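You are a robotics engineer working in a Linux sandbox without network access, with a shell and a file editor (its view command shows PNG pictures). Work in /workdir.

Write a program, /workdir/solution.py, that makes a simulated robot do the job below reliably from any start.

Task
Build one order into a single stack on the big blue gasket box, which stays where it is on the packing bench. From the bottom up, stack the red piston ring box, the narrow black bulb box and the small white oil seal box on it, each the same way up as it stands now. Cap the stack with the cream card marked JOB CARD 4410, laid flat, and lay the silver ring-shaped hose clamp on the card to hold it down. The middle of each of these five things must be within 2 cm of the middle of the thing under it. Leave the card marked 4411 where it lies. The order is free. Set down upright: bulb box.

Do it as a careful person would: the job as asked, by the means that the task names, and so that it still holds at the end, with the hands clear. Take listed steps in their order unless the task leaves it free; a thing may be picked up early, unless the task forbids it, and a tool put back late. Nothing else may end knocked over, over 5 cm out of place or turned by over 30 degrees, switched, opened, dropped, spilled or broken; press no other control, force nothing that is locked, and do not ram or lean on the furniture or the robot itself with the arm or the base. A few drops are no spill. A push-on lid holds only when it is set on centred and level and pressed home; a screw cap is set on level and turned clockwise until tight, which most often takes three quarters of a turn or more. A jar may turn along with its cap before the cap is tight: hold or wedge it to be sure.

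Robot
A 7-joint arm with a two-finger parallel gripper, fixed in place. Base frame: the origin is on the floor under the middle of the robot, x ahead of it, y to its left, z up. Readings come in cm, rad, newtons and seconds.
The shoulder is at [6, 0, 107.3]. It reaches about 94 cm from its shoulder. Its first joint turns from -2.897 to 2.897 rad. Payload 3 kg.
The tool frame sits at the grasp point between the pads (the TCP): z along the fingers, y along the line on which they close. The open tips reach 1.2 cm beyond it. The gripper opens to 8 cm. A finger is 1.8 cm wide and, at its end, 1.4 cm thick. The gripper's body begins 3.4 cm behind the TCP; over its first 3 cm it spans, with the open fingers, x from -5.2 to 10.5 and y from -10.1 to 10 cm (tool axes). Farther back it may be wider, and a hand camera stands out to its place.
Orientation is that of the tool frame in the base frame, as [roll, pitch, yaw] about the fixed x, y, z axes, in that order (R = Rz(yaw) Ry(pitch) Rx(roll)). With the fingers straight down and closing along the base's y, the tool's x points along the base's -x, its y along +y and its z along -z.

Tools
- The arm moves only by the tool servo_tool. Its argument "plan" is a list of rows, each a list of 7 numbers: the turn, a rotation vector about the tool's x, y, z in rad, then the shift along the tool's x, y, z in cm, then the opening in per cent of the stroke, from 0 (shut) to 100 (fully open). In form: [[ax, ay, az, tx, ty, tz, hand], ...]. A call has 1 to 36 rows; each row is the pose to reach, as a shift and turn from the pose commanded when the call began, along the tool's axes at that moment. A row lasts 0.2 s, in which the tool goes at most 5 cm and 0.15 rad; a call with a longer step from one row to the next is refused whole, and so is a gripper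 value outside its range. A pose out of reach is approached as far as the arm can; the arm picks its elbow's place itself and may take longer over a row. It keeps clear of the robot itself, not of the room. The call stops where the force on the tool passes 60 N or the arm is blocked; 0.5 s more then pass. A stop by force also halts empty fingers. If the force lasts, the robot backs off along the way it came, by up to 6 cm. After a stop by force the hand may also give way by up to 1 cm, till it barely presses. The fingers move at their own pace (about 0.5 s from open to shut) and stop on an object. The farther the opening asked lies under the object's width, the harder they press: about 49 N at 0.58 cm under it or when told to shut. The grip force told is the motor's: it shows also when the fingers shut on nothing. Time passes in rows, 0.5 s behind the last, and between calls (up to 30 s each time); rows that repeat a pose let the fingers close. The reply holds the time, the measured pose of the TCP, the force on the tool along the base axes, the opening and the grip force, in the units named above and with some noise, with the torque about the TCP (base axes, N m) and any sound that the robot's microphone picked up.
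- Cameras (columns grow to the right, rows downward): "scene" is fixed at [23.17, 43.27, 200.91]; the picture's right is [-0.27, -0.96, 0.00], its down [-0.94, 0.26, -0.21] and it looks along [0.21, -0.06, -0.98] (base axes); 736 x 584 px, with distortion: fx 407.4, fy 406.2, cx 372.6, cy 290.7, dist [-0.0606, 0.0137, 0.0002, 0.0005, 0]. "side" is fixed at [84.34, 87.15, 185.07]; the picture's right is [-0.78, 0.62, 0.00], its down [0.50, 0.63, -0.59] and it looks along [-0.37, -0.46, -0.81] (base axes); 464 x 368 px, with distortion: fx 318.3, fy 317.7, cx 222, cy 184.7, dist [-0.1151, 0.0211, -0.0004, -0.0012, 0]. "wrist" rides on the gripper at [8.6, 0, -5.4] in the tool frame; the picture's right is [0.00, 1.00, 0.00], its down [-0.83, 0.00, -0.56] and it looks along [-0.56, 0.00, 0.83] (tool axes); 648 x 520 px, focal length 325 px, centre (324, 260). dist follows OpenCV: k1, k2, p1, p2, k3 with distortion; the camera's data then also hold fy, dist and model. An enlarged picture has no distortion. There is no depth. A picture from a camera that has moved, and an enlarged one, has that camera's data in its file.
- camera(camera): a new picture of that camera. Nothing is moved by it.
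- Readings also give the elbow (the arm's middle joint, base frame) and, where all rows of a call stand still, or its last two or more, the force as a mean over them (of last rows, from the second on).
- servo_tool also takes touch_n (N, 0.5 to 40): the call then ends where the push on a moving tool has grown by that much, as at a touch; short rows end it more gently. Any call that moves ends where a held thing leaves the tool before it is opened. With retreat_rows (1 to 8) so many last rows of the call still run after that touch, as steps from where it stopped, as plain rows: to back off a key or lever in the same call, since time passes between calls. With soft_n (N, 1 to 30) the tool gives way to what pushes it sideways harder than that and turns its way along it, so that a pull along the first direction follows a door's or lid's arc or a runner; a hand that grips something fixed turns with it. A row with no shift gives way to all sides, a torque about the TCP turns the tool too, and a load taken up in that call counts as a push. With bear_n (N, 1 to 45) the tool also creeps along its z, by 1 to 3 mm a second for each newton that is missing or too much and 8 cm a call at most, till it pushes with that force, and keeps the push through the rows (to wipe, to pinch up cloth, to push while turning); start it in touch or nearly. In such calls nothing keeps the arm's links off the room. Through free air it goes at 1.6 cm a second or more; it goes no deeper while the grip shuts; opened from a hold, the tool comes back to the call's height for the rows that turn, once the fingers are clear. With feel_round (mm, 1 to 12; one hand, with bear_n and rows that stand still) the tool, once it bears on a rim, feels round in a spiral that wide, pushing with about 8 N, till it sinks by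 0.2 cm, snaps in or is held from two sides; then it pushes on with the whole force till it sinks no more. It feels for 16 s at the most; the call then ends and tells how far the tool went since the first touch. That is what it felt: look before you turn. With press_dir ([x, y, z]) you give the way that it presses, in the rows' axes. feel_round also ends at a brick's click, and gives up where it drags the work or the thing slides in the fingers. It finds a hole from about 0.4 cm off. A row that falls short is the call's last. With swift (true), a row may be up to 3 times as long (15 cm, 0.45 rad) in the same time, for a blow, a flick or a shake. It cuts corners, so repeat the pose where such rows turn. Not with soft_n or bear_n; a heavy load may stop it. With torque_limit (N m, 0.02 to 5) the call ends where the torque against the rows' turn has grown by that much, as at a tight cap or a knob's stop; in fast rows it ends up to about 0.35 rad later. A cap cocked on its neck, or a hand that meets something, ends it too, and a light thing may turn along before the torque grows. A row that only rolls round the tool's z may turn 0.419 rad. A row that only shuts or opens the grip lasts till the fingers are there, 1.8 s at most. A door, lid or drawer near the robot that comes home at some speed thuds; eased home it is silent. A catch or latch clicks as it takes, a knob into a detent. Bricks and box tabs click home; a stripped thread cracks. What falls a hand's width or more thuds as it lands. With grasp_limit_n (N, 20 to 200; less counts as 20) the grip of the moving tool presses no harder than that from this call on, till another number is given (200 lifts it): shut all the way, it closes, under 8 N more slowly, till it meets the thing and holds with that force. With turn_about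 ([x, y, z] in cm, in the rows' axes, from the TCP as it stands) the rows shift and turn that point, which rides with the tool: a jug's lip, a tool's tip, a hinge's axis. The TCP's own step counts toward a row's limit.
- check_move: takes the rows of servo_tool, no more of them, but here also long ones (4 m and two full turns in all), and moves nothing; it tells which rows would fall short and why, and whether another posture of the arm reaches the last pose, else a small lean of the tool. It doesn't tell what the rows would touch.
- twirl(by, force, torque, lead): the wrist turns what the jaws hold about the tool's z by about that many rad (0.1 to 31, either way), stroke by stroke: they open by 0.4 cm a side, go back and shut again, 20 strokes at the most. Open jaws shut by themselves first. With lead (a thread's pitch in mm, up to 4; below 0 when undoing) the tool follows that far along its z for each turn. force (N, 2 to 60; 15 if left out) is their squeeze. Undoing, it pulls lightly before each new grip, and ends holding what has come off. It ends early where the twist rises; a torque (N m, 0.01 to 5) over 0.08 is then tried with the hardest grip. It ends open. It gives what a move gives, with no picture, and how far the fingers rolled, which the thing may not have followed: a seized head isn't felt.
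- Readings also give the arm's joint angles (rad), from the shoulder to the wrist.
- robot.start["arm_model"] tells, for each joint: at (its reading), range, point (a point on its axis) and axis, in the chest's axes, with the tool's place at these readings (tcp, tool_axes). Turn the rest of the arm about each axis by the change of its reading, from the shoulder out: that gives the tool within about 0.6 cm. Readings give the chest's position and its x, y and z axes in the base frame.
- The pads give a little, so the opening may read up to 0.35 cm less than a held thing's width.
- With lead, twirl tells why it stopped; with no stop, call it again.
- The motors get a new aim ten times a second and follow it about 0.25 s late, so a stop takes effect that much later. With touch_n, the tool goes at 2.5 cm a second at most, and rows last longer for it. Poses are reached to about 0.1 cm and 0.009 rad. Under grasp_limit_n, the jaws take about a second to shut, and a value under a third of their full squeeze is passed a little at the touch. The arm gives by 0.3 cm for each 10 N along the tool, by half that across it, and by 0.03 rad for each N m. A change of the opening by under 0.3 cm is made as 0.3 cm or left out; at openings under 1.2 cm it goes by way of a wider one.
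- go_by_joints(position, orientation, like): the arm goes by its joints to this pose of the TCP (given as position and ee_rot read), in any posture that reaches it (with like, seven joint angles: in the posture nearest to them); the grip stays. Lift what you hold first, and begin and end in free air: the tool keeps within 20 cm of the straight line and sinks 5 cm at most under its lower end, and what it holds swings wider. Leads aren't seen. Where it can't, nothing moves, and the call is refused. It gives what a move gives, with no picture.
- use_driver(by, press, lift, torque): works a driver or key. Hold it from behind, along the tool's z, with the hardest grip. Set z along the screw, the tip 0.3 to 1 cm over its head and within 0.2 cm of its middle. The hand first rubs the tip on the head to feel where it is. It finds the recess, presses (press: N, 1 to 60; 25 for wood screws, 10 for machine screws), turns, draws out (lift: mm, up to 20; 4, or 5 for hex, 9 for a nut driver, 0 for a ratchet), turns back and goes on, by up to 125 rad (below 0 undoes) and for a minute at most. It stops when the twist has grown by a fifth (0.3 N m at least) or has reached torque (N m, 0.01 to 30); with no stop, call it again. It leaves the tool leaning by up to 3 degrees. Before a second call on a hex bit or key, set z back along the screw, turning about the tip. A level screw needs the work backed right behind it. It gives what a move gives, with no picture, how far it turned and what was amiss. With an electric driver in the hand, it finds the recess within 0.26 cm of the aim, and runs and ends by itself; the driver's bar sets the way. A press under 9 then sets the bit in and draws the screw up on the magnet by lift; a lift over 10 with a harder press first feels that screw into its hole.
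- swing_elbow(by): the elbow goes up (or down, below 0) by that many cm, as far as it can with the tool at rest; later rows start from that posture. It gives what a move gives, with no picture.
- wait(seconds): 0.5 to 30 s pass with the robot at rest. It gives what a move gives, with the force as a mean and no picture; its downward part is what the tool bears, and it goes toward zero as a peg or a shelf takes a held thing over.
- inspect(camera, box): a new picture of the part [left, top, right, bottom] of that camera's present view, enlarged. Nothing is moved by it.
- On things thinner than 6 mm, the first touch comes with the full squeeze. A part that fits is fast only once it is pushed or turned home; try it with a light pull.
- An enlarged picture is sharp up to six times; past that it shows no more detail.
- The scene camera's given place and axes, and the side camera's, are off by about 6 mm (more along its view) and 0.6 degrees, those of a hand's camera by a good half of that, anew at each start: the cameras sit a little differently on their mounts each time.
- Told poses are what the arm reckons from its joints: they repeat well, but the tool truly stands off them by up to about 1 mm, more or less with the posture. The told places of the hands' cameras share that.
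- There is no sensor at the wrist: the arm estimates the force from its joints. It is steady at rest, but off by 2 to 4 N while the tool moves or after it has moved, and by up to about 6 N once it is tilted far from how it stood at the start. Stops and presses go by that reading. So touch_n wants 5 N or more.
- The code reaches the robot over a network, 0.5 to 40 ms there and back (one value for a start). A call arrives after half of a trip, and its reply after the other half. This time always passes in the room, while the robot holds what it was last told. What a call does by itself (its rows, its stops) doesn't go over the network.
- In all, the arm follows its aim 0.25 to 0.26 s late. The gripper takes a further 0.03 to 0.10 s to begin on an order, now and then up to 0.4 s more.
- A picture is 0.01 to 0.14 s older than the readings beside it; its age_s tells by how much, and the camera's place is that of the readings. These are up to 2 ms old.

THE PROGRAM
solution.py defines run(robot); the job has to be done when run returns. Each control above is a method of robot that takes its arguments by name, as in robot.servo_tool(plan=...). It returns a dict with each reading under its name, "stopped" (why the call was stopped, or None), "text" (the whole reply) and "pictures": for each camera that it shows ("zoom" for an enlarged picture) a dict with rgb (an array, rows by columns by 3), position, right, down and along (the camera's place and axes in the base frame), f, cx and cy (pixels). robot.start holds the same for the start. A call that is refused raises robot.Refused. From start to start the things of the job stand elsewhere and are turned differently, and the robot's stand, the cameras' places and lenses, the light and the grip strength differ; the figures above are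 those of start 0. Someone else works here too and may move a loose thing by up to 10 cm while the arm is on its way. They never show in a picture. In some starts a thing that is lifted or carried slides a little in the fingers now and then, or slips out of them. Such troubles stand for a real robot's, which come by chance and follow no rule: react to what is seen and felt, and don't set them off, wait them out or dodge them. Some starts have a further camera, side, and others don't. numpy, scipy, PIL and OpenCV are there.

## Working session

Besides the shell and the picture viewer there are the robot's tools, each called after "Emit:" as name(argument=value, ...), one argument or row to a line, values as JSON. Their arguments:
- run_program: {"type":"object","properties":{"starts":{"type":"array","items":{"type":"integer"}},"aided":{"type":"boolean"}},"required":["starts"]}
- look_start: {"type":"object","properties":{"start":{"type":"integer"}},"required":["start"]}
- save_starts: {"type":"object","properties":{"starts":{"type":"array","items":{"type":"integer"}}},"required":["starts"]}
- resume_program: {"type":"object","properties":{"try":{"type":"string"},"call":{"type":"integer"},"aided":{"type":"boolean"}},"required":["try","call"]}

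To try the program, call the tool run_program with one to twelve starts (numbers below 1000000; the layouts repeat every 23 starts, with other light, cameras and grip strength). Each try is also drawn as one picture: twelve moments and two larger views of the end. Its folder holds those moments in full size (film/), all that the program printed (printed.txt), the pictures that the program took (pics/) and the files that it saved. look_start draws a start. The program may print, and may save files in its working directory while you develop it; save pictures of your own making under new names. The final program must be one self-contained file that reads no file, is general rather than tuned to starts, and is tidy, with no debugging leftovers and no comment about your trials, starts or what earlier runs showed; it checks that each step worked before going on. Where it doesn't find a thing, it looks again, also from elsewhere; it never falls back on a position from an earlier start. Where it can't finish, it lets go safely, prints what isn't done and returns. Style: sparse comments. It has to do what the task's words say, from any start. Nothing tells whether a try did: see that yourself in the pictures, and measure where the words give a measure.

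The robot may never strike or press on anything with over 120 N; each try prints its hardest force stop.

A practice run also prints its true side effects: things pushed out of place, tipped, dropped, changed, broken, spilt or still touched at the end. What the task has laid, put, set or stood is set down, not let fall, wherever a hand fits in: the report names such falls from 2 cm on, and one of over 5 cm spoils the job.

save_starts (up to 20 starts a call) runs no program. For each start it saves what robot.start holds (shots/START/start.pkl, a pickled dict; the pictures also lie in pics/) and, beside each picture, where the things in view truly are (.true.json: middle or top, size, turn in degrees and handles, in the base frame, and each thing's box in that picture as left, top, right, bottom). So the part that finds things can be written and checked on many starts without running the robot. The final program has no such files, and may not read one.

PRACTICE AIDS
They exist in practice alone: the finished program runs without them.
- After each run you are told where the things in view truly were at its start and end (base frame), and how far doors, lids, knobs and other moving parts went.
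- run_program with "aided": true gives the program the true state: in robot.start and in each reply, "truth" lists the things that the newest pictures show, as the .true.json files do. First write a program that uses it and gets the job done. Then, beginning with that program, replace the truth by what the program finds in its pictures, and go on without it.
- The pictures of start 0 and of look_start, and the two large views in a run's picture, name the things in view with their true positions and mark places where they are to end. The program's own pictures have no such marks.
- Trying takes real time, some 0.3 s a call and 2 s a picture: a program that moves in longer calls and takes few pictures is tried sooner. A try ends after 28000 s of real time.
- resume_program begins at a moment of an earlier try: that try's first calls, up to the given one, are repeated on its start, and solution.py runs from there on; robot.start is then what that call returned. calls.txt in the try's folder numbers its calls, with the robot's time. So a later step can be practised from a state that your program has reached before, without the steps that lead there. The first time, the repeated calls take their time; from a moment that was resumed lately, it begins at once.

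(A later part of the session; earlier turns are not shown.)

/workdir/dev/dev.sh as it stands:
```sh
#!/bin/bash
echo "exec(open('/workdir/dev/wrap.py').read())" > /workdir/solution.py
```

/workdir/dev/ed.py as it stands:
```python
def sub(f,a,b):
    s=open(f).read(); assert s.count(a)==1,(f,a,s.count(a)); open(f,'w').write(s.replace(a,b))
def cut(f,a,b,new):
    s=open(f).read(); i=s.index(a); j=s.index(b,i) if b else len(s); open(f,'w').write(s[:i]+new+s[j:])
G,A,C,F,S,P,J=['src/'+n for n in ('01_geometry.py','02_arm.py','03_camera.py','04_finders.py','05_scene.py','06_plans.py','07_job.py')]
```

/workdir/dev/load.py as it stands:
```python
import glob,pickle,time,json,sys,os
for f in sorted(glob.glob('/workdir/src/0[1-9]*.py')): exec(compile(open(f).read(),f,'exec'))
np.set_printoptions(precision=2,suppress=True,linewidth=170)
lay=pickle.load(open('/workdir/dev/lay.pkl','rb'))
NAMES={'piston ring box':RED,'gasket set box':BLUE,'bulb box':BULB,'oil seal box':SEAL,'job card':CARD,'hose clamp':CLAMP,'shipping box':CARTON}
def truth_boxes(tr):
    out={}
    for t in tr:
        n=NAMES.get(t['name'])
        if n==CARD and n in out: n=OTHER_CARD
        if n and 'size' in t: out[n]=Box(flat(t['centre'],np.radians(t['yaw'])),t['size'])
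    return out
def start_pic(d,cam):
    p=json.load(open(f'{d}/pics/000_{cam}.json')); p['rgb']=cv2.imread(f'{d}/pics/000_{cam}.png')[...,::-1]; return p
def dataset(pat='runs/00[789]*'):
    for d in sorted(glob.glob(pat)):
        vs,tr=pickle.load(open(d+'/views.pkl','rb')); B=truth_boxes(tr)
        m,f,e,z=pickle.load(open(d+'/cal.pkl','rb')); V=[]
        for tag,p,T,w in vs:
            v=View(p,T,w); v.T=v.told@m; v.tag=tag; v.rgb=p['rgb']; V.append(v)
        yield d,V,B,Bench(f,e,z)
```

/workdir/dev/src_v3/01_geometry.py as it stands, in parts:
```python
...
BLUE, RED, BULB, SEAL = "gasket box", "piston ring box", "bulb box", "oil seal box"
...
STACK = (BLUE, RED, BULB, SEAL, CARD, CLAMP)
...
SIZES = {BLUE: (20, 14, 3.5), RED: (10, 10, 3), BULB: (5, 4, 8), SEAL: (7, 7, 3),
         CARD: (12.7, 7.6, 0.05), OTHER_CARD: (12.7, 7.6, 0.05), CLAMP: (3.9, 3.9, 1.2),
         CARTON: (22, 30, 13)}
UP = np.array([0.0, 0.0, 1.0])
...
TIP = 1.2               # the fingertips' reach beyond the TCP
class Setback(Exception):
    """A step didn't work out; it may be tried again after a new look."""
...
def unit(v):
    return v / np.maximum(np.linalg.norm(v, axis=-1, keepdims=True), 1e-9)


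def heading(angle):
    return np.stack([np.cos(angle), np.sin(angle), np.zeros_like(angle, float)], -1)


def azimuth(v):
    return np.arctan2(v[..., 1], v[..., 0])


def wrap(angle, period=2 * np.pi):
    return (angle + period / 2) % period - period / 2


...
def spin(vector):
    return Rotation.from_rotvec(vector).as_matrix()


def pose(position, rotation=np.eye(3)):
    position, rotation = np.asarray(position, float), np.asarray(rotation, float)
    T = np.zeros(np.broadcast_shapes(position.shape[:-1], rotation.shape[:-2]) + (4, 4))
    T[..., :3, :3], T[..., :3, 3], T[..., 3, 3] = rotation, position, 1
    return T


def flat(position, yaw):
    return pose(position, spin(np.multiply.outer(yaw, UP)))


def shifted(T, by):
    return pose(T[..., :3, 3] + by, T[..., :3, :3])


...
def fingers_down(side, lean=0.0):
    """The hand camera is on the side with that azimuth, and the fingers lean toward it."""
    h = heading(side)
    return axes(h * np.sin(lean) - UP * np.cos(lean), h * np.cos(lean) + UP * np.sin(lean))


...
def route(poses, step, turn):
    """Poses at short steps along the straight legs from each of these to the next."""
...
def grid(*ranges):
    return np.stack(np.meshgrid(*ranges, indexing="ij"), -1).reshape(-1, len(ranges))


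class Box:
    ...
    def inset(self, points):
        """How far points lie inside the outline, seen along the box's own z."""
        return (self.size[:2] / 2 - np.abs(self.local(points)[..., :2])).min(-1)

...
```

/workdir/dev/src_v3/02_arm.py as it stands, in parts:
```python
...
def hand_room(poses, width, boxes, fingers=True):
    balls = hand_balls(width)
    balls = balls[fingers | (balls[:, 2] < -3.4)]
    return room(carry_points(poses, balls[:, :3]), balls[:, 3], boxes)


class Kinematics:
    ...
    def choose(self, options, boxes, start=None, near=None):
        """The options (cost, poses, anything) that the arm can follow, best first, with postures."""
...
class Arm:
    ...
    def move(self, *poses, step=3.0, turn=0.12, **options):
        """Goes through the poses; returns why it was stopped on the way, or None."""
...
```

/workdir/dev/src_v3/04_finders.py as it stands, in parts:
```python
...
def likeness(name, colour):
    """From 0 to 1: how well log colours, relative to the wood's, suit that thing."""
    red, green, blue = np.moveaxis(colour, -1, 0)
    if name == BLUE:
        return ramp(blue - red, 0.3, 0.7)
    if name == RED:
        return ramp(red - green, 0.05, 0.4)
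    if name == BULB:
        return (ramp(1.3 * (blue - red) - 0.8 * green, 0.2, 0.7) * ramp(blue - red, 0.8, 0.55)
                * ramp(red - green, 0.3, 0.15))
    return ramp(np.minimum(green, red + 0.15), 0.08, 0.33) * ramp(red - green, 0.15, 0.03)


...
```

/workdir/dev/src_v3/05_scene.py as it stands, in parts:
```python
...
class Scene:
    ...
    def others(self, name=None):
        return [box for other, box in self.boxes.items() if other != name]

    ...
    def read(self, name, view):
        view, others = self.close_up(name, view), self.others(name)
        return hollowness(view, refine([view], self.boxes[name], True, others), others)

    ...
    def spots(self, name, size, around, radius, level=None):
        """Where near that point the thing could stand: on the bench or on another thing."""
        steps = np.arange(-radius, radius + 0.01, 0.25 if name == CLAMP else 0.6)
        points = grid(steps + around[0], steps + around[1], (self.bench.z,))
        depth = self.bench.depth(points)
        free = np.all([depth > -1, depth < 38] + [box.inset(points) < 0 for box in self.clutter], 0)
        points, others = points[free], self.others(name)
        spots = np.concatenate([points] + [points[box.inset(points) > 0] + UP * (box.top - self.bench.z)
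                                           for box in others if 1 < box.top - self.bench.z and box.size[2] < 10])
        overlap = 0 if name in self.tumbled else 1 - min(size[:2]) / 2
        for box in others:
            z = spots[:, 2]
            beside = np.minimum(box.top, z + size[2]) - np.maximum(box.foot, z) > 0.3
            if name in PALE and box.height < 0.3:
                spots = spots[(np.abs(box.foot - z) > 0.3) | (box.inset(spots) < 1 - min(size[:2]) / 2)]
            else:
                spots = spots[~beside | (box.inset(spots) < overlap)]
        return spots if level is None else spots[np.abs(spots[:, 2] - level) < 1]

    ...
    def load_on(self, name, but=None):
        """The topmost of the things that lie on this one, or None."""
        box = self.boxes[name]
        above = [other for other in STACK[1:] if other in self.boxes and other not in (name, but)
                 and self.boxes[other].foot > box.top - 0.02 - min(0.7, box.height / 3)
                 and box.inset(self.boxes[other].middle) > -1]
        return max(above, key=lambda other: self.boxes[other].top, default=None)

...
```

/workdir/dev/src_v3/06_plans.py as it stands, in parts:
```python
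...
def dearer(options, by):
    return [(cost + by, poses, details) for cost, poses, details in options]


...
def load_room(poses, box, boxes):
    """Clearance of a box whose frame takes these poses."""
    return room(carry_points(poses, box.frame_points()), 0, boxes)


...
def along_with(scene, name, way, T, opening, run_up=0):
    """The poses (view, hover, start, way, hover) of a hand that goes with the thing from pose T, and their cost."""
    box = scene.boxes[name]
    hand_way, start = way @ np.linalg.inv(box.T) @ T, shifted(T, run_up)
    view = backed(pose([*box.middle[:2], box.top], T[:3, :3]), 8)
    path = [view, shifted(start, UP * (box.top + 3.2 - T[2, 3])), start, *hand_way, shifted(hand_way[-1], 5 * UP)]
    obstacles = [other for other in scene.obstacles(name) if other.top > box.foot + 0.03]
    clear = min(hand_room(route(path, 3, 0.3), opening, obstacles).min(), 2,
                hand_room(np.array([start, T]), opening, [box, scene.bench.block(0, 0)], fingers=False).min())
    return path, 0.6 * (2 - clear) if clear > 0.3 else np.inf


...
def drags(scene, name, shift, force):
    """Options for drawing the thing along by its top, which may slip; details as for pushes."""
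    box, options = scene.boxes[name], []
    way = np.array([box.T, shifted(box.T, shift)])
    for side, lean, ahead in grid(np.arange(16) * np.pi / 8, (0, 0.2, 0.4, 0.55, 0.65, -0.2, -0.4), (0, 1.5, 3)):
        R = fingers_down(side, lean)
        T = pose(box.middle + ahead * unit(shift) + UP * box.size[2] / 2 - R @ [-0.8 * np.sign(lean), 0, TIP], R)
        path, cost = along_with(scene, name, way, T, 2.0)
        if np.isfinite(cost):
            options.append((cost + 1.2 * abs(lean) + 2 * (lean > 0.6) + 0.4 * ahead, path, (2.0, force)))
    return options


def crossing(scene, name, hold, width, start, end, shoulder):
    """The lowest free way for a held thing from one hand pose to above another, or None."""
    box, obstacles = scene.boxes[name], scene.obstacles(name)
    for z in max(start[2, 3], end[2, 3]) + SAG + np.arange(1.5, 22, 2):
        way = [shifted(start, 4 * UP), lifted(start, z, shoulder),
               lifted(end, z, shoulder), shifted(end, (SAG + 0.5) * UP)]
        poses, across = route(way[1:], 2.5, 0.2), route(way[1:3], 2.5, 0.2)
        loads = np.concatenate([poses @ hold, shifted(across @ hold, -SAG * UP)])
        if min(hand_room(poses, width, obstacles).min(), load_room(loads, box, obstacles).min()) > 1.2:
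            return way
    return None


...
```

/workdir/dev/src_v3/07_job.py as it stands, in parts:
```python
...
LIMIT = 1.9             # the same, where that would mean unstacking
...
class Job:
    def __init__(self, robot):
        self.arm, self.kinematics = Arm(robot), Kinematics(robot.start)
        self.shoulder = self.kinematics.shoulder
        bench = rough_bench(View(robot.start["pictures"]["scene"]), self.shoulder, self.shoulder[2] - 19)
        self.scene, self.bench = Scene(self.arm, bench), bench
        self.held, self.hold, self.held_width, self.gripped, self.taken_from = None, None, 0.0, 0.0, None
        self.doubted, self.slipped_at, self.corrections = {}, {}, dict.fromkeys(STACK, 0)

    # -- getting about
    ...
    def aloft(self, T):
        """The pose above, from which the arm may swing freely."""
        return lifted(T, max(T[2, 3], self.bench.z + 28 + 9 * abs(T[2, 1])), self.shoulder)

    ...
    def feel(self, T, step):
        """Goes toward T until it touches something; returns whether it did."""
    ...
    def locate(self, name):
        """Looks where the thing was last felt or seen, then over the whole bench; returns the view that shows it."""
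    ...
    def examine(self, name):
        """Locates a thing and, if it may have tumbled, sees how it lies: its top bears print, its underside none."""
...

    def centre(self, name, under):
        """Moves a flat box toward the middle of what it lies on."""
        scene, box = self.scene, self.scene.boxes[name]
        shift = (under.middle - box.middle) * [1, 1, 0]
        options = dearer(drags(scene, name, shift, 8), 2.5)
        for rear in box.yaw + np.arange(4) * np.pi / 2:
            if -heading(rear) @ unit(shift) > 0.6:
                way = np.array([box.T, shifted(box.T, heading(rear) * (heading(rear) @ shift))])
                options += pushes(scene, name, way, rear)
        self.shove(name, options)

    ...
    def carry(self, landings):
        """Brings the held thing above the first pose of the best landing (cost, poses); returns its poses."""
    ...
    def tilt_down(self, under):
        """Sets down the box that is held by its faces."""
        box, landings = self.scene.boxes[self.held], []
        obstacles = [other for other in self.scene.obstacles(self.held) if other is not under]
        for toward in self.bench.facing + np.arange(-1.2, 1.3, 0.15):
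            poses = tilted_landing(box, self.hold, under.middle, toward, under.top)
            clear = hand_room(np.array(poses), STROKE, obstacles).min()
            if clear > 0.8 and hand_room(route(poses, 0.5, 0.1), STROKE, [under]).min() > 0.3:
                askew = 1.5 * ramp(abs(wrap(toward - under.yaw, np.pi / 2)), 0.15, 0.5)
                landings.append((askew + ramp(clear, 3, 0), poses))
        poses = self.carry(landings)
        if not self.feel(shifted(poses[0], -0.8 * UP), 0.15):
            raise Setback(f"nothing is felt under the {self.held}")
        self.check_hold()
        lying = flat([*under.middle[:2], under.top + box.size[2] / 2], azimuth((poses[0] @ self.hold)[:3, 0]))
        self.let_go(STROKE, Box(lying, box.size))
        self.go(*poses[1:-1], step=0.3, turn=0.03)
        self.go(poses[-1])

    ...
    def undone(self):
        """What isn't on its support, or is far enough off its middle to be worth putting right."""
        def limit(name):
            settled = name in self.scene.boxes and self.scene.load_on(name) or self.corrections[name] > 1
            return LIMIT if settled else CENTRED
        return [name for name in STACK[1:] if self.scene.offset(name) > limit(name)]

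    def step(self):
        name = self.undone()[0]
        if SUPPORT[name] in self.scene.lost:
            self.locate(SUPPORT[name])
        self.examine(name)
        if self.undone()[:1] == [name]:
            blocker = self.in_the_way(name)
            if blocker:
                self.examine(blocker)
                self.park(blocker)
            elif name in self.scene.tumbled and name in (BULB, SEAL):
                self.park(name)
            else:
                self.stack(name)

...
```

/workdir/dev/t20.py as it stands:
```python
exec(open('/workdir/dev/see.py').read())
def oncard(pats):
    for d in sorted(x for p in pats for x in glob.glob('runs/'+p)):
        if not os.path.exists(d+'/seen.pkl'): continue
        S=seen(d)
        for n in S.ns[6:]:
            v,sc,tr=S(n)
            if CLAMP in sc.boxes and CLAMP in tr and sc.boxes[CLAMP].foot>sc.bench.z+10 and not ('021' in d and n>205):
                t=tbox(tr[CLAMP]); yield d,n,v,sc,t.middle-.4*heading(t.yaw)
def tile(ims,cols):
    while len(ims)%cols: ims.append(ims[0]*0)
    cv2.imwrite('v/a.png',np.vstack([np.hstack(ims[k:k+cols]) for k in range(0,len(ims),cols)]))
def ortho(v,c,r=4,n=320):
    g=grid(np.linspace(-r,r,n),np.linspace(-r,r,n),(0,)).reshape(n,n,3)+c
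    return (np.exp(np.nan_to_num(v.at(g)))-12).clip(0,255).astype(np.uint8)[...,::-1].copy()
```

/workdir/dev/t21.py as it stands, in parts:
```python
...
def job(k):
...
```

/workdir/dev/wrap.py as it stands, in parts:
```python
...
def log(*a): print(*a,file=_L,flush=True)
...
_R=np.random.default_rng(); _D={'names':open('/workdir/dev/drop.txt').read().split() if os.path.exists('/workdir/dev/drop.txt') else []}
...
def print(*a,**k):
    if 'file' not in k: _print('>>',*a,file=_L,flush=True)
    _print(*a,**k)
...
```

```bash
cd /workdir && sed -n 72,160p runs/071_start163/calls.txt | awk '{printf "%s:%s:%s  ", $1,$2,substr($4,1,5)} END{print ""}'; cat dev/t24.py dev/see.py dev/mont.py dev/t21.py | head -90
```

```text
72:143.1:check  73:144.1:wait  74:144.1:camer  75:149.0:go_by  76:149.0:check  77:150.1:wait  78:150.1:camer  79:165.4:go_by  80:165.4:check  81:166.4:wait  82:166.4:camer  83:166.5:inspe  84:167.5:go_by  85:167.5:check  86:168.5:wait  87:168.6:camer  88:172.6:go_by  89:172.6:check  90:173.6:wait  91:173.7:camer  92:178.7:go_by  93:178.7:check  94:179.7:wait  95:179.7:camer  96:183.4:go_by  97:183.5:check  98:184.5:wait  99:184.5:camer  100:189.3:go_by  101:189.3:check  102:190.3:wait  103:190.3:camer  104:196.2:go_by  105:196.3:check  106:197.3:wait  107:197.3:camer  108:201.8:go_by  109:201.8:check  110:202.8:wait  111:202.9:camer  112:217.9:go_by  113:217.9:check  114:218.9:wait  115:219.0:camer  116:219.0:inspe  117:220.5:go_by  118:220.5:check  119:222.0:servo  120:222.1:camer  121:223.3:servo  122:225.1:servo  123:226.4:servo  124:227.6:go_by  125:227.6:check  126:228.6:wait  127:228.7:camer  128:230.8:go_by  129:230.8:check  130:231.8:wait  131:231.8:camer  132:237.7:go_by  133:237.7:check  134:238.8:wait  135:238.8:camer  136:243.3:go_by  137:243.3:check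  138:244.3:wait  139:244.4:camer  140:257.6:go_by  141:257.6:check  142:258.6:wait  143:258.6:camer  144:258.7:inspe  145:261.7:go_by  146:261.7:check  147:263.5:servo  148:263.5:camer  149:266.6:servo  150:269.1:servo  151:271.9:servo  152:273.8:servo  153:276.0:servo  154:278.4:go_by  155:278.5:check  156:279.5:wait  157:279.5:camer  158:281.6:go_by  159:281.6:check  160:282.6:wait  
__name__='x'
exec(open('/workdir/dev/t21.py').read()); exec(open('/workdir/dev/t20.py').read())
def jobat(d,n):
    J=job(int(d.split('start')[1])%23); v,sc,tr=seen('runs/'+d)(n); sc.arm=J.arm; J.scene=sc; J.bench=sc.bench; return J,v,tr
# usage: exec; S=seen('runs/019_start0'); v,sc,tr=S(108)
exec(open('/workdir/dev/load.py').read())
def seen(d):
    L={r['n']:r for r in pickle.load(open(d+'/seen.pkl','rb'))}
    def get(n):
        r=L[n]; p=dict(r['pic'])
        p['rgb']=cv2.imdecode(p['rgb'],1) if not isinstance(p['rgb'],int) else cv2.imread(sorted(glob.glob(f'{d}/pics/*_wrist.png'))[1+list(L).index(n)])[...,::-1]
        v=View(p,r['tool'],r['width'],r['mount']); v.wood=r['wood']; v.rgb=p['rgb']; v.tool=r['tool']; v.width=r['width']
        sc=Scene(None,Bench(**r['bench'])); sc.boxes={k:Box(*b) for k,b in r['boxes'].items()}; sc.mount=r['mount']
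        return v,sc,r['truth']
    get.ns=list(L); return get
def tbox(t): return Box(flat(t['centre'],np.radians(t['yaw'])),t['size'])
def draw(v,boxes,scale=2,img=None,col=(0,255,0)):
    im=cv2.resize(np.ascontiguousarray(v.rgb[...,::-1]),None,fx=scale,fy=scale,interpolation=cv2.INTER_CUBIC) if img is None else img
    for b in boxes:
        for p in (v.project(carry_points(b.T,b.frame_points(.35)))+.5)*scale:
            if np.abs(p).max()<5000: cv2.circle(im,(int(p[0]),int(p[1])),1,col,-1)
    return im
import sys,cv2,numpy as np,glob
# mont.py dir cols width name...
d,cols,w=sys.argv[1],int(sys.argv[2]),int(sys.argv[3]); ims=[]
for n in sys.argv[4:]:
    for f in sorted(glob.glob(f'{d}/{n}*.png')):
        im=cv2.resize(cv2.imread(f),(w,w*4//5),interpolation=cv2.INTER_AREA); cv2.putText(im,f.split('/')[-1][:-4],(4,14),0,.45,(0,255,255),1); ims.append(im)
while len(ims)%cols: ims.append(ims[0]*0)
cv2.imwrite('/workdir/v/a.png',np.vstack([np.hstack(ims[i:i+cols]) for i in range(0,len(ims),cols)]))
# offline planning check on all layouts
exec(open('/workdir/dev/load.py').read())
import warnings; warnings.filterwarnings('ignore')
class Fake:
    def __init__(s,st): s.start=st
def job(k):
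    st=pickle.load(open(f'shots/{k}/start.pkl','rb')); J=Job.__new__(Job); J.arm=Arm(Fake(st)); J.kinematics=Kinematics(st); J.shoulder=J.kinematics.shoulder
    B=truth_boxes(json.load(open(f'shots/{k}/pics/000_scene.true.json'))['things']); c=B[CARD]
    f=c.yaw+np.pi/2; f+=np.pi*(heading(f)@c.middle<0); b=Bench(f,c.middle@heading(f)-16,c.middle[2]-.03); s=b.side(c.middle)
    for n in B: B[n]=Box(flat([*B[n].middle[:2],b.z+SIZES[n][2]/2],B[n].yaw),SIZES[n])
    if CLAMP in B: B[CLAMP].T[:3,3]-=.4*heading(B[CLAMP].yaw)
    B[OTHER_CARD]=Box(shifted(B[CARD].T,17*b.left),SIZES[CARD]); B[CARTON]=Box(flat(b.at(37.95,s-33,6.5),f),SIZES[CARTON])
    J.bench=b; J.scene=Scene(J.arm,b); J.scene.boxes=B; J.scene.clutter=[Box(flat(b.at(29,s-75,2),f),(10,14,4))]; J.held=None
    return J
def lean(T): return round(float(np.arccos(-T[2,2].clip(-1,1))),2)
if __name__=='__main__':
  for k in range(23):
    J=job(k); o=[]
    for n in (RED,CARD):
        if n not in J.scene.boxes: o.append('missing'); continue
        if n==CARD:
            for m in (RED,BULB,SEAL): J.scene.boxes.pop(m,0)
            J.scene.boxes[SEAL]=J.scene.boxes[BLUE]
            if CLAMP in J.scene.boxes and load_room(J.scene.boxes[CLAMP].T,J.scene.boxes[CLAMP],[J.lane(CARD)])<1: J.scene.boxes.pop(CLAMP); o.append('park')
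        t=time.time(); op=J.ways_out(n); r=J.choose([(c,[J.aloft(p[0]),*p],d) for c,p,d in op])
        o.append(f"{n[:4]} "+(f"{r[0][0]:.1f} {r[0][2]} l{lean(r[0][1][1])} n{len(r[0][1])}" if r else 'NONE')+f" {time.time()-t:.0f}s")
    print(k,*o,sep=' | ',flush=True)
```

```bash
cd /workdir && python dev/mont.py runs/071_start163/pics 5 300 087 092 096 101 106 110 115 119 124 128 133 138 14 15 && ls runs/071_start163/pics | grep png | sed -n 28,60p | tr '\n' ' '
```

```text
133_wrist.png 138_wrist.png 139_zoom.png 143_wrist.png 150_wrist.png 155_wrist.png 159_wrist.png 164_wrist.png 169_wrist.png 170_zoom.png 174_wrist.png 184_wrist.png 188_wrist.png 193_wrist.png 203_wrist.png 207_wrist.png 211_wrist.png 243_wrist.png 253_wrist.png 257_wrist.png 262_wrist.png 290_wrist.png 300_wrist.png 304_wrist.png 309_wrist.png 322_wrist.png 326_wrist.png 335_wrist.png 343_wrist.png 347_wrist.png 351_wrist.png 359_wrist.png 368_wrist.png 
```

View /workdir/v/a.png

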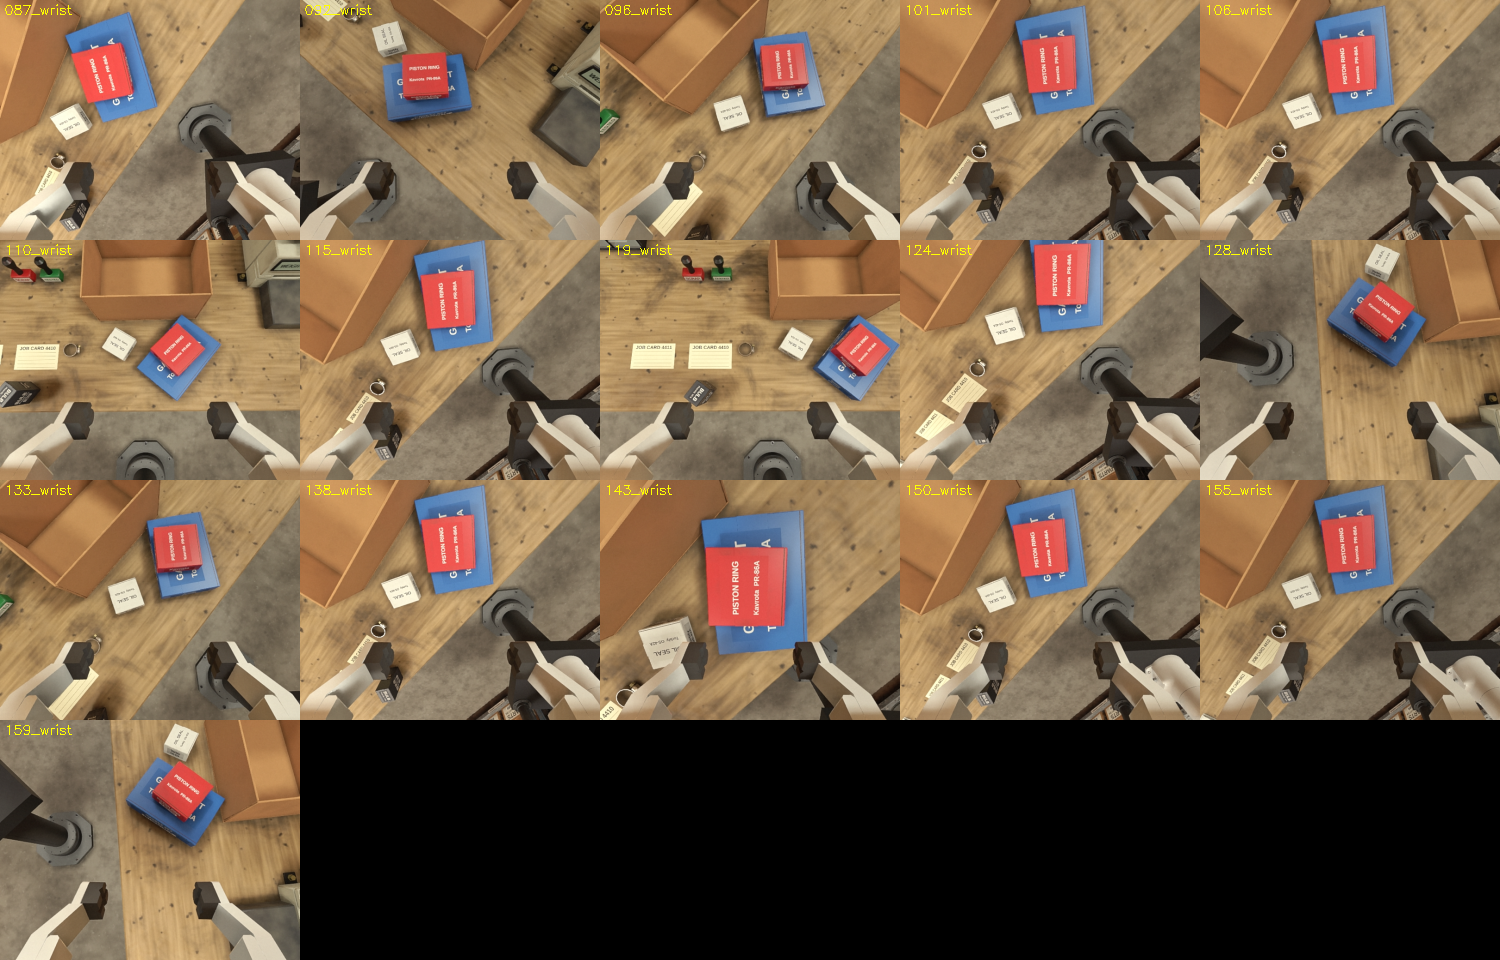

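```bash
cd /workdir && grep -n "def room" -A22 src/01_geometry.py && cat > /tmp/e1.py <<'EOF'
exec(open('dev/ed.py').read())
sub(S,"""        points, others = points[free], self.others(name)
""","""        points, others = points[free], [] if name == BLUE else self.others(name)
""")
sub(P,"""    obstacles = [other for other in scene.obstacles(name) if other.top > box.foot + 0.03]
    clear = min(hand_room(route(path, 3, 0.3), opening, obstacles).min(), 2,
""","""    riders = [scene.boxes[other] for other in [scene.load_on(name)] if other]
    obstacles = [other for other in scene.obstacles(name) if other.top > box.foot + 0.03 and other not in riders]
    clear = min(hand_room(route(path, 3, 0.3), opening, obstacles).min(), 2,
                *(hand_room(route(path[:4], 1, 0.3), opening, [rider]).min() for rider in riders),
""")
cut(P,"    for side, lean, ahead in grid(np.arange(16)","def crossing","""    aheads = [ahead for ahead in (0, 1.5, 3, 5.5, 6.2, 7.5) if box.inset(box.middle + ahead * unit(shift)) > 0.5]
    for side, lean, ahead in grid(np.arange(16) * np.pi / 8, (0, 0.2, 0.4, 0.55, 0.65, -0.2, -0.4),
                                  aheads[-3:] if scene.load_on(name) else aheads[:3]):
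        R = fingers_down(side, lean)
        T = pose(box.middle + ahead * unit(shift) + UP * box.size[2] / 2 - R @ [-0.8 * np.sign(lean), 0, TIP], R)
        path, cost = along_with(scene, name, way, T, 2.0)
        if np.isfinite(cost):
            options.append((cost + 1.2 * abs(lean) + 2 * (lean > 0.6) + 0.4 * ahead, path, (2.0, force)))
    return options


""")
sub(J,'''        self.doubted, self.slipped_at, self.corrections = {}, {}, dict.fromkeys(STACK, 0)
''','''        self.doubted, self.slipped_at, self.corrections, self.home = {}, {}, dict.fromkeys(STACK, 0), None
''')
sub(J,'''    def centre(self, name, under):
        """Moves a flat box toward the middle of what it lies on."""
        scene, box = self.scene, self.scene.boxes[name]
        shift = (under.middle - box.middle) * [1, 1, 0]
        options = dearer(drags(scene, name, shift, 8), 2.5)
''','''    def centre(self, name, spot):
        """Slides a flat box's middle toward that spot."""
        scene, box = self.scene, self.scene.boxes[name]
        shift = (spot - box.middle) * [1, 1, 0]
        options = dearer(drags(scene, name, shift, 16 if name == BLUE else 8), 2.5)
''')
sub(J,'''            if name == RED:
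                return self.centre(RED, scene.boxes[BLUE])
''','''            if name == RED:
                self.home = scene.boxes[BLUE].middle
                return self.centre(RED, self.home)
''')
sub(J,'''        poses = self.carry(landings)
        if not self.feel(shifted(poses[0], -0.8 * UP), 0.15):
''','''        poses, self.home = self.carry(landings), under.middle
        if not self.feel(shifted(poses[0], -0.8 * UP), 0.15):
''')
sub(J,'''    def step(self):
        name = self.undone()[0]
''','''    def keep_base(self):
        """Brings the gasket box back if the work on it has shifted it."""
        self.locate(BLUE)
        while self.corrections[BLUE] < 5 and np.linalg.norm(self.scene.boxes[BLUE].middle - self.home) > LIMIT:
            self.corrections[BLUE] += 1
            self.examine(RED)
            self.centre(BLUE, self.home)
        self.home = None

    def step(self):
        if self.home is not None:
            return self.keep_base()
        name = self.undone()[0]
''')
EOF
python /tmp/e1.py && grep -n "middle" src/01_geometry.py | head -5
```

```text
python3.13: can't open file '/tmp/e1.py': [Errno 2] No such file or directory
```

```bash
cd /workdir && grep -n "def room" -A22 src/*.py | cut -d- -f3- ; cat > /tmp/e1.py <<'EOF'
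exec(open('dev/ed.py').read())
sub(S,"""        points, others = points[free], self.others(name)
""","""        points, others = points[free], [] if name == BLUE else self.others(name)
""")
sub(P,"""    obstacles = [other for other in scene.obstacles(name) if other.top > box.foot + 0.03]
    clear = min(hand_room(route(path, 3, 0.3), opening, obstacles).min(), 2,
""","""    riders = [scene.boxes[other] for other in [scene.load_on(name)] if other]
    obstacles = [other for other in scene.obstacles(name) if other.top > box.foot + 0.03 and other not in riders]
    clear = min(hand_room(route(path, 3, 0.3), opening, obstacles).min(), 2,
                *(hand_room(route(path[:4], 1, 0.3), opening, [rider]).min() for rider in riders),
""")
cut(P,"    for side, lean, ahead in grid(np.arange(16)","def crossing","""    aheads = [ahead for ahead in (0, 1.5, 3, 5.5, 6.2, 7.5) if box.inset(box.middle + ahead * unit(shift)) > 0.5]
    for side, lean, ahead in grid(np.arange(16) * np.pi / 8, (0, 0.2, 0.4, 0.55, 0.65, -0.2, -0.4),
                                  aheads[-3:] if scene.load_on(name) else aheads[:3]):
        R = fingers_down(side, lean)
        T = pose(box.middle + ahead * unit(shift) + UP * box.size[2] / 2 - R @ [-0.8 * np.sign(lean), 0, TIP], R)
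        path, cost = along_with(scene, name, way, T, 2.0)
        if np.isfinite(cost):
            options.append((cost + 1.2 * abs(lean) + 2 * (lean > 0.6) + 0.4 * ahead, path, (2.0, force)))
    return options


""")
sub(J,'''        self.doubted, self.slipped_at, self.corrections = {}, {}, dict.fromkeys(STACK, 0)
''','''        self.doubted, self.slipped_at, self.corrections, self.home = {}, {}, dict.fromkeys(STACK, 0), None
''')
sub(J,'''    def centre(self, name, under):
        """Moves a flat box toward the middle of what it lies on."""
        scene, box = self.scene, self.scene.boxes[name]
        shift = (under.middle - box.middle) * [1, 1, 0]
        options = dearer(drags(scene, name, shift, 8), 2.5)
''','''    def centre(self, name, spot):
        """Slides a flat box's middle toward that spot."""
        scene, box = self.scene, self.scene.boxes[name]
        shift = (spot - box.middle) * [1, 1, 0]
        options = dearer(drags(scene, name, shift, 16 if name == BLUE else 8), 2.5)
''')
sub(J,'''            if name == RED:
                return self.centre(RED, scene.boxes[BLUE])
''','''            if name == RED:
                self.home = scene.boxes[BLUE].middle
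                return self.centre(RED, self.home)
''')
sub(J,'''        poses = self.carry(landings)
        if not self.feel(shifted(poses[0], -0.8 * UP), 0.15):
''','''        poses, self.home = self.carry(landings), under.middle
        if not self.feel(shifted(poses[0], -0.8 * UP), 0.15):
''')
sub(J,'''    def step(self):
        name = self.undone()[0]
''','''    def keep_base(self):
        """Brings the gasket box back if the work on it has shifted it."""
        self.locate(BLUE)
        while self.corrections[BLUE] < 5 and np.linalg.norm(self.scene.boxes[BLUE].middle - self.home) > LIMIT:
            self.corrections[BLUE] += 1
            self.examine(RED)
            self.centre(BLUE, self.home)
        self.home = None

    def step(self):
        if self.home is not None:
            return self.keep_base()
        name = self.undone()[0]
''')
EOF
python /tmp/e1.py
cat > dev/t50.py <<'EOF'
# offline: can blue be brought back after a kick?
__name__='x'; exec(open('/workdir/dev/t21.py').read())
import sys
from multiprocessing import Pool
def one(k):
    o=[]
    J=job(k); B=J.scene.boxes[BLUE]
    for toward in B.yaw+np.arange(4)*np.pi/2:
        if not -.3<wrap(toward-J.bench.facing)<1.3: continue
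        for extra in (0,1.8):
            J=job(k); bx=J.scene.boxes
            for d in (5.5,4.5,3.5,2.5):
                bx[BLUE]=Box(shifted(B.T,d*heading(toward)),B.size)
                if load_room(bx[BLUE].T,bx[BLUE],J.scene.others(BLUE))>0: break
            bx[RED]=Box(flat(bx[BLUE].middle+extra*heading(toward)+UP*3.25,toward),SIZES[RED])
            got=[]; J.shove=lambda n,op:got.extend(op); J.centre(BLUE,B.middle)
            r=J.choose([(c,[J.aloft(p[0]),*p],dd) for c,p,dd in got])
            o.append(f"{'long' if abs(wrap(toward-B.yaw,np.pi))<.1 else 'short'} d{d} x{extra} n{len(got)} "+(f"{r[0][0]:.1f} {r[0][2]} l{lean(r[0][1][1])}" if r else 'NONE'))
    return f"{k} "+' | '.join(o)
for k in range(23): print(one(k),flush=True)
EOF
time python dev/t50.py
```

```text
src/02_arm.py:17:def room(points, radii, boxes):
    """The least clearance between balls (the last axis but one) and boxes."""
    return np.min([(box.distance(points) - radii).min(-1) for box in boxes], 0)


def hand_room(poses, width, boxes, fingers=True):
    balls = hand_balls(width)
    balls = balls[fingers | (balls[:, 2] < -3.4)]
    return room(carry_points(poses, balls[:, :3]), balls[:, 3], boxes)


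class Kinematics:
    def __init__(self, start):
        model = start["arm_model"]
        chest = pose(start["chest position"], np.transpose(start["chest axes"]))
        self.at = np.array(model["at"])
        self.low, self.high = np.transpose(model["range"])
        self.low[3] = 0.55                  # short of the stretched elbow
        self.points = carry_points(chest, np.array(model["point"]))
        self.axes = unit(np.array(model["axis"]) @ chest[:3, :3].T)
        self.cross = np.array([np.cross(np.eye(3), a) for a in self.axes])
        self.tool = chest @ pose(model["tcp"], np.transpose(model["tool_axes"]))
        self.shoulder = self.points[0]

src/05_scene.py:14:    def room_for_arm(self):
        """The bench, and its back part, where fixtures stand."""
        return [self.bench.block(0, 0), self.bench.block(36, 20)]

    def obstacles(self, name=None):
        return self.room_for_arm() + self.others(name) + self.clutter

    def view(self, held=None):
        view = View(self.arm.picture("wrist"), self.arm.pose, self.arm.width, self.mount)
        if held is not None:
            view.cover(carry_points(held.T, held.frame_points(9) * (1 + 1.5 / held.size)))
        self.balance(view)
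        return view

    def close_up(self, name, view):
        """An enlarged picture of a thing that this view, the present one, shows."""
        box = self.boxes[name]
        pixels = view.project(carry_points(box.T, box.frame_points() * 1.25))
        pixels = np.clip(pixels, 0, np.array(view.image.shape[1::-1]) - 1).astype(int)
        return View(self.arm.enlarged("wrist", [*pixels.min(0), *pixels.max(0)]), mount=self.mount)

    def read(self, name, view):
        view, others = self.close_up(name, view), self.others(name)
0 short d5.5 x0 n0 NONE | short d5.5 x1.8 n20 6.1 (2.0, 16) l0.0
1 long d2.5 x0 n2 9.5 (2.0, 16) l0.55 | long d2.5 x1.8 n66 6.1 (2.0, 16) l0.0
2 short d5.5 x0 n0 NONE | short d5.5 x1.8 n20 6.1 (2.0, 16) l0.0
3 short d4.5 x0 n0 NONE | short d4.5 x1.8 n21 6.1 (2.0, 16) l0.0
4 short d2.5 x0 n0 NONE | short d2.5 x1.8 n20 6.0 (2.0, 16) l0.0
5 long d2.5 x0 n3 7.8 (2.0, 16) l0.55 | long d2.5 x1.8 n68 6.1 (2.0, 16) l0.0
6 long d4.5 x0 n4 2.4 (6.0, 0) l0.08 | long d4.5 x1.8 n67 6.2 (2.0, 16) l0.0
7 long d5.5 x0 n4 8.7 (2.0, 16) l0.4 | long d5.5 x1.8 n61 5.9 (2.0, 16) l0.0
8 long d2.5 x0 n2 8.7 (2.0, 16) l0.55 | long d2.5 x1.8 n67 6.1 (2.0, 16) l0.0
9 short d5.5 x0 n0 NONE | short d5.5 x1.8 n22 6.2 (2.0, 16) l0.0
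10 long d3.5 x0 n3 9.2 (2.0, 16) l0.55 | long d3.5 x1.8 n67 6.2 (2.0, 16) l0.0
11 long d3.5 x0 n3 9.9 (2.0, 16) l0.65 | long d3.5 x1.8 n64 6.2 (2.0, 16) l0.0
12 long d5.5 x0 n2 10.5 (2.0, 16) l0.55 | long d5.5 x1.8 n64 6.1 (2.0, 16) l0.0
13 short d5.5 x0 n2 1.6 (6.0, 0) l0.2 | short d5.5 x1.8 n20 6.2 (2.0, 16) l0.0
14 short d5.5 x0 n0 NONE | short d5.5 x1.8 n21 6.5 (2.0, 16) l0.2
15 long d2.5 x0 n3 8.0 (2.0, 16) l0.55 | long d2.5 x1.8 n67 6.1 (2.0, 16) l0.0
16 long d5.5 x0 n4 9.4 (2.0, 16) l0.55 | long d5.5 x1.8 n65 6.2 (2.0, 16) l0.0
17 long d5.5 x0 n4 7.2 (2.0, 16) l0.4 | long d5.5 x1.8 n63 6.0 (2.0, 16) l0.0
18 long d5.5 x0 n3 7.7 (2.0, 16) l0.55 | long d5.5 x1.8 n66 6.2 (2.0, 16) l0.0
19 long d5.5 x0 n3 8.1 (2.0, 16) l0.55 | long d5.5 x1.8 n66 6.2 (2.0, 16) l0.0
20 short d5.5 x0 n0 NONE | short d5.5 x1.8 n20 6.1 (2.0, 16) l0.0
21 short d5.5 x0 n0 NONE | short d5.5 x1.8 n20 6.1 (2.0, 16) l0.0
22 long d2.5 x0 n3 9.3 (2.0, 16) l0.55 | long d2.5 x1.8 n68 6.2 (2.0, 16) l0.0
real	0m36.096s
user	0m35.728s
sys	0m0.160s
```

```bash
cd /workdir && cat > /tmp/e2.py <<'EOF'
exec(open('dev/ed.py').read())
cut(P,"    aheads = [ahead for","def crossing","""    rim = grid((-1, 0, 1), (-1, 0, 1), (0,)) * (box.size / 2 - 1.2) @ box.T[:3, :3].T
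    places = rim if scene.load_on(name) else np.outer((0, 1.5, 3), unit(shift))
    for k, lean, place in itertools.product(range(16), (0, 0.2, 0.4, 0.55, 0.65, -0.2, -0.4), places):
        R = fingers_down(k * np.pi / 8, lean)
        T = pose(box.middle + place + UP * box.size[2] / 2 - R @ [-0.8 * np.sign(lean), 0, TIP], R)
        path, cost = along_with(scene, name, way, T, 2.0)
        if np.isfinite(cost) and box.inset(box.middle + place + np.outer((1.2, -1.2), R[:, 1])).min() > 0:
            options.append((cost + 1.2 * abs(lean) + 2 * (lean > 0.6) + 0.4 * np.hypot(*place[:2]), path, (2.0, force)))
    return options


""")
EOF
python /tmp/e2.py; time python dev/t50.py
cat >> dev/wrap.py <<'EOF'
if os.path.exists('/workdir/dev/kick.txt'):
    _td=Job.tilt_down
    def _tilt(self,under):
        _td(self,under)
        if _D.get('kicked'): return
        _D['kicked']=1; log('!! KICK'); a=self.arm; T=a.pose; ah=heading(azimuth(T[:3,2])); top=under.top
        L=abs(ah@under.T[:3,:3])@under.size/2; R=fingers_down(azimuth(ah)+np.pi*(T[:3,0]@ah<0)*0,0)
        R=spin(np.cross(UP,ah)*.45)@T[:3,:3]; a.opening=0.5
        for d in (5.5,4.5,3.5,2.5):
            if load_room(shifted(under.T,d*ah),under,[b for b in self.scene.others(BLUE) if under.inset(b.middle)<0])>0: break
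        x=_R.choice([0,1.8]); log('!! d',d,'x',x)
        P=lambda s,z:pose([*(under.middle+s*ah)[:2],z],R)
        a.move(P(-8,top+8)); a.move(P(-8,top+2.2),P(-6.7+x,top+2.2),P(-8,top+2.2),P(-L-3,top+2.2),P(-L-3,top-.6),P(-L-1.7+d,top-.6),P(-L-3+d,top-.6),P(-L-3+d,top+5),step=.6)
        raise Setback('staged kick')
    Job.tilt_down=_tilt
EOF
touch dev/kick.txt; dev/dev.sh
```

```text
0 short d5.5 x0 n98 7.0 (2.0, 16) l0.0 | short d5.5 x1.8 n130 6.4 (2.0, 16) l0.4
1 long d2.5 x0 n83 7.1 (2.0, 16) l0.0 | long d2.5 x1.8 n238 6.6 (2.0, 16) l0.0
2 short d5.5 x0 n123 7.1 (2.0, 16) l0.0 | short d5.5 x1.8 n169 6.5 (2.0, 16) l0.4
3 short d4.5 x0 n78 7.5 (2.0, 16) l0.0 | short d4.5 x1.8 n136 6.1 (2.0, 16) l0.0
4 short d2.5 x0 n63 7.2 (2.0, 16) l0.0 | short d2.5 x1.8 n118 6.0 (2.0, 16) l0.0
5 long d2.5 x0 n101 7.1 (2.0, 16) l0.0 | long d2.5 x1.8 n237 6.6 (2.0, 16) l0.0
6 long d4.5 x0 n138 2.4 (6.0, 0) l0.08 | long d4.5 x1.8 n244 6.7 (2.0, 16) l0.0
7 long d5.5 x0 n79 7.0 (2.0, 16) l0.0 | long d5.5 x1.8 n209 6.5 (2.0, 16) l0.0
8 long d2.5 x0 n89 7.1 (2.0, 16) l0.0 | long d2.5 x1.8 n244 6.6 (2.0, 16) l0.0
9 short d5.5 x0 n116 7.1 (2.0, 16) l0.0 | short d5.5 x1.8 n160 6.5 (2.0, 16) l0.4
10 long d3.5 x0 n94 7.2 (2.0, 16) l0.0 | long d3.5 x1.8 n235 6.7 (2.0, 16) l0.0
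11 long d3.5 x0 n99 7.2 (2.0, 16) l0.0 | long d3.5 x1.8 n237 6.6 (2.0, 16) l0.0
12 long d5.5 x0 n93 7.1 (2.0, 16) l0.0 | long d5.5 x1.8 n242 6.7 (2.0, 16) l0.0
13 short d5.5 x0 n152 1.6 (6.0, 0) l0.2 | short d5.5 x1.8 n196 7.2 (2.0, 16) l0.0
14 short d5.5 x0 n104 8.1 (2.0, 16) l0.4 | short d5.5 x1.8 n156 7.3 (2.0, 16) l0.4
15 long d2.5 x0 n89 7.1 (2.0, 16) l0.0 | long d2.5 x1.8 n239 6.6 (2.0, 16) l0.0
16 long d5.5 x0 n142 7.2 (2.0, 16) l0.0 | long d5.5 x1.8 n245 6.7 (2.0, 16) l0.0
17 long d5.5 x0 n92 7.0 (2.0, 16) l0.0 | long d5.5 x1.8 n239 6.5 (2.0, 16) l0.0
18 long d5.5 x0 n128 7.2 (2.0, 16) l0.0 | long d5.5 x1.8 n240 6.7 (2.0, 16) l0.0
19 long d5.5 x0 n128 7.2 (2.0, 16) l0.0 | long d5.5 x1.8 n240 6.7 (2.0, 16) l0.0
20 short d5.5 x0 n71 7.1 (2.0, 16) l0.0 | short d5.5 x1.8 n117 7.1 (2.0, 16) l0.0
21 short d5.5 x0 n133 7.1 (2.0, 16) l0.0 | short d5.5 x1.8 n181 7.1 (2.0, 16) l0.0
22 long d2.5 x0 n96 7.2 (2.0, 16) l0.0 | long d2.5 x1.8 n237 6.6 (2.0, 16) l0.0
real	1m38.952s
user	1m38.332s
sys	0m0.157s
```

Emit:
run_program(
  starts=[163,150,7,161],
  aided=true,
)

```text
start 163: the program ran to its end; ended at 437 s after 247 calls; force stops 0; side effects: none; picture: runs/076_start163/film.png
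truly, at the start (base frame, cm): piston ring box middle [81.9, 20.8, 90.1], turned -56.0 degrees; gasket set box middle [60.1, 40.1, 90.4], turned 7.0 degrees; bulb box middle [21.3, 69.2, 92.6], turned -168.0 degrees; oil seal box middle [49.7, 62.2, 90.1], turned 107.0 degrees; job card middle [28.9, 76.4, 88.7], turned -42.0 degrees; hose clamp middle [38.1, 70.6, 89.2], turned -44.0 degrees
truly, at the end (base frame, cm): piston ring box middle [60.1, 39.9, 93.6], turned 2.0 degrees; gasket set box middle [60.2, 40.2, 90.4], turned 7.0 degrees; bulb box middle [60.1, 39.9, 99.1], turned -168.0 degrees; oil seal box middle [60.1, 39.9, 104.6], turned 70.0 degrees; job card middle [60.1, 40.0, 106.2], turned -36.0 degrees; hose clamp middle [60.4, 39.6, 106.8], turned -49.0 degrees
truly, parts that move: label printer print button slides from 0 (shut) to 6 (open) mm: -0 at the start, -0 to -0 on the way, -0 at the end; label printer lid turns from 0 (shut) to 95 (open) degrees: -0 at the start, -0 to -0 on the way, -0 at the end; packing bench top centre drawer slides from 0 (shut) to 400 (open) mm: 0 at the start, 0 to 0 on the way, 0 at the end; packing bench top left drawer slides from 0 (shut) to 400 (open) mm: 0 at the start, 0 to 0 on the way, 0 at the end; packing bench middle left drawer slides from 0 (shut) to 400 (open) mm: 0 at the start, 0 to 0 on the way, 0 at the end
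Setback: staged kick.

start 150: the program ran to its end; ended at 413 s after 238 calls; force stops 0; side effects: none; picture: runs/076_start150/film.png
truly, at the start (base frame, cm): piston ring box middle [80.7, 21.2, 88.6], turned -15.0 degrees; gasket set box middle [57.5, 34.6, 88.8], turned -137.0 degrees; bulb box middle [44.3, 55.0, 91.1], turned 11.0 degrees; oil seal box middle [36.4, 47.0, 88.6], turned 165.0 degrees; job card middle [24.2, 72.1, 87.1], turned -41.0 degrees; hose clamp middle [32.1, 62.8, 87.7], turned 86.0 degrees
truly, at the end (base frame, cm): piston ring box middle [57.0, 35.7, 92.1], turned 27.0 degrees; gasket set box middle [57.3, 34.9, 88.8], turned -139.0 degrees; bulb box middle [57.0, 35.8, 97.6], turned 10.0 degrees; oil seal box middle [57.0, 35.6, 103.1], turned 160.0 degrees; job card middle [57.1, 35.7, 104.6], turned -37.0 degrees; hose clamp middle [57.1, 36.1, 105.2], turned 86.0 degrees; shipping box middle [63.6, 67.3, 93.6], turned -41.0 degrees
truly, parts that move: label printer print button slides from 0 (shut) to 6 (open) mm: -0 at the start, -0 to -0 on the way, -0 at the end; label printer lid turns from 0 (shut) to 95 (open) degrees: -0 at the start, -0 to -0 on the way, -0 at the end; packing bench top centre drawer slides from 0 (shut) to 400 (open) mm: 0 at the start, 0 to 0 on the way, 0 at the end; packing bench top left drawer slides from 0 (shut) to 400 (open) mm: 0 at the start, 0 to 0 on the way, 0 at the end
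Setback: staged kick.

start 7: the program ran to its end; ended at 686 s after 368 calls; force stops 0; side effects: none; picture: runs/076_start7/film.png
truly, at the start (base frame, cm): piston ring box middle [84.3, 36.8, 89.0], turned 111.0 degrees; gasket set box middle [58.1, 36.5, 89.2], turned -135.0 degrees; bulb box middle [29.5, 71.0, 91.5], turned -149.0 degrees; oil seal box middle [43.6, 51.6, 89.0], turned -79.0 degrees; job card middle [35.4, 74.8, 87.5], turned -48.0 degrees; hose clamp middle [50.3, 67.6, 88.1], turned -20.0 degrees
truly, at the end (base frame, cm): piston ring box middle [59.1, 36.2, 92.5], turned -157.0 degrees; gasket set box middle [58.5, 37.0, 89.2], turned -136.0 degrees; bulb box middle [59.2, 36.3, 98.0], turned -149.0 degrees; oil seal box middle [59.1, 36.4, 103.5], turned -117.0 degrees; job card middle [59.1, 36.3, 105.0], turned -51.0 degrees; hose clamp middle [59.6, 36.2, 105.6], turned -19.0 degrees
truly, parts that move: label printer print button slides from 0 (shut) to 6 (open) mm: -0 at the start, -0 to -0 on the way, -0 at the end; label printer lid turns from 0 (shut) to 95 (open) degrees: -0 at the start, -0 to -0 on the way, -0 at the end; packing bench top centre drawer slides from 0 (shut) to 400 (open) mm: 0 at the start, 0 to 0 on the way, 0 at the end; packing bench middle centre drawer slides from 0 (shut) to 400 (open) mm: 0 at the start, 0 to 0 on the way, 0 at the end; packing bench top left drawer slides from 0 (shut) to 400 (open) mm: 0 at the start, 0 to 0 on the way, 0 at the end
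Setback: staged kick.

start 161: the program ran to its end; ended at 487 s after 285 calls; force stops 1, the hardest at 60 N; side effects: none; picture: runs/076_start161/film.png
truly, at the start (base frame, cm): piston ring box middle [85.2, 9.1, 89.8], turned 6.0 degrees; gasket set box middle [59.5, 41.9, 90.1], turned 18.0 degrees; bulb box middle [18.7, 75.5, 92.3], turned 28.0 degrees; oil seal box middle [41.1, 60.1, 89.8], turned -69.0 degrees; job card middle [32.4, 76.9, 88.3], turned -45.0 degrees; hose clamp middle [47.2, 66.6, 88.9], turned 48.0 degrees
truly, at the end (base frame, cm): piston ring box middle [58.7, 41.9, 93.3], turned 109.0 degrees; gasket set box middle [59.6, 42.0, 90.1], turned 19.0 degrees; bulb box middle [58.7, 42.1, 98.8], turned 27.0 degrees; oil seal box middle [58.7, 42.1, 104.3], turned -114.0 degrees; job card middle [58.8, 42.1, 105.8], turned -46.0 degrees; hose clamp middle [59.1, 42.4, 106.5], turned 43.0 degrees
truly, parts that move: label printer print button slides from 0 (shut) to 6 (open) mm: -0 at the start, -0 to -0 on the way, -0 at the end; label printer lid turns from 0 (shut) to 95 (open) degrees: -0 at the start, -0 to -0 on the way, -0 at the end; packing bench top centre drawer slides from 0 (shut) to 400 (open) mm: 0 at the start, 0 to 0 on the way, 0 at the end; packing bench top left drawer slides from 0 (shut) to 400 (open) mm: 0 at the start, 0 to 0 on the way, 0 at the end; packing bench middle left drawer slides from 0 (shut) to 400 (open) mm: 0 at the start, 0 to 0 on the way, 0 at the end
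Setback: staged kick.
Setback: the gasket box stuck on its way (stopped in row 10: the force on the tool passed its limit at 60 N (the readings are from after the stop); the commanded pose is now the measured one).
```

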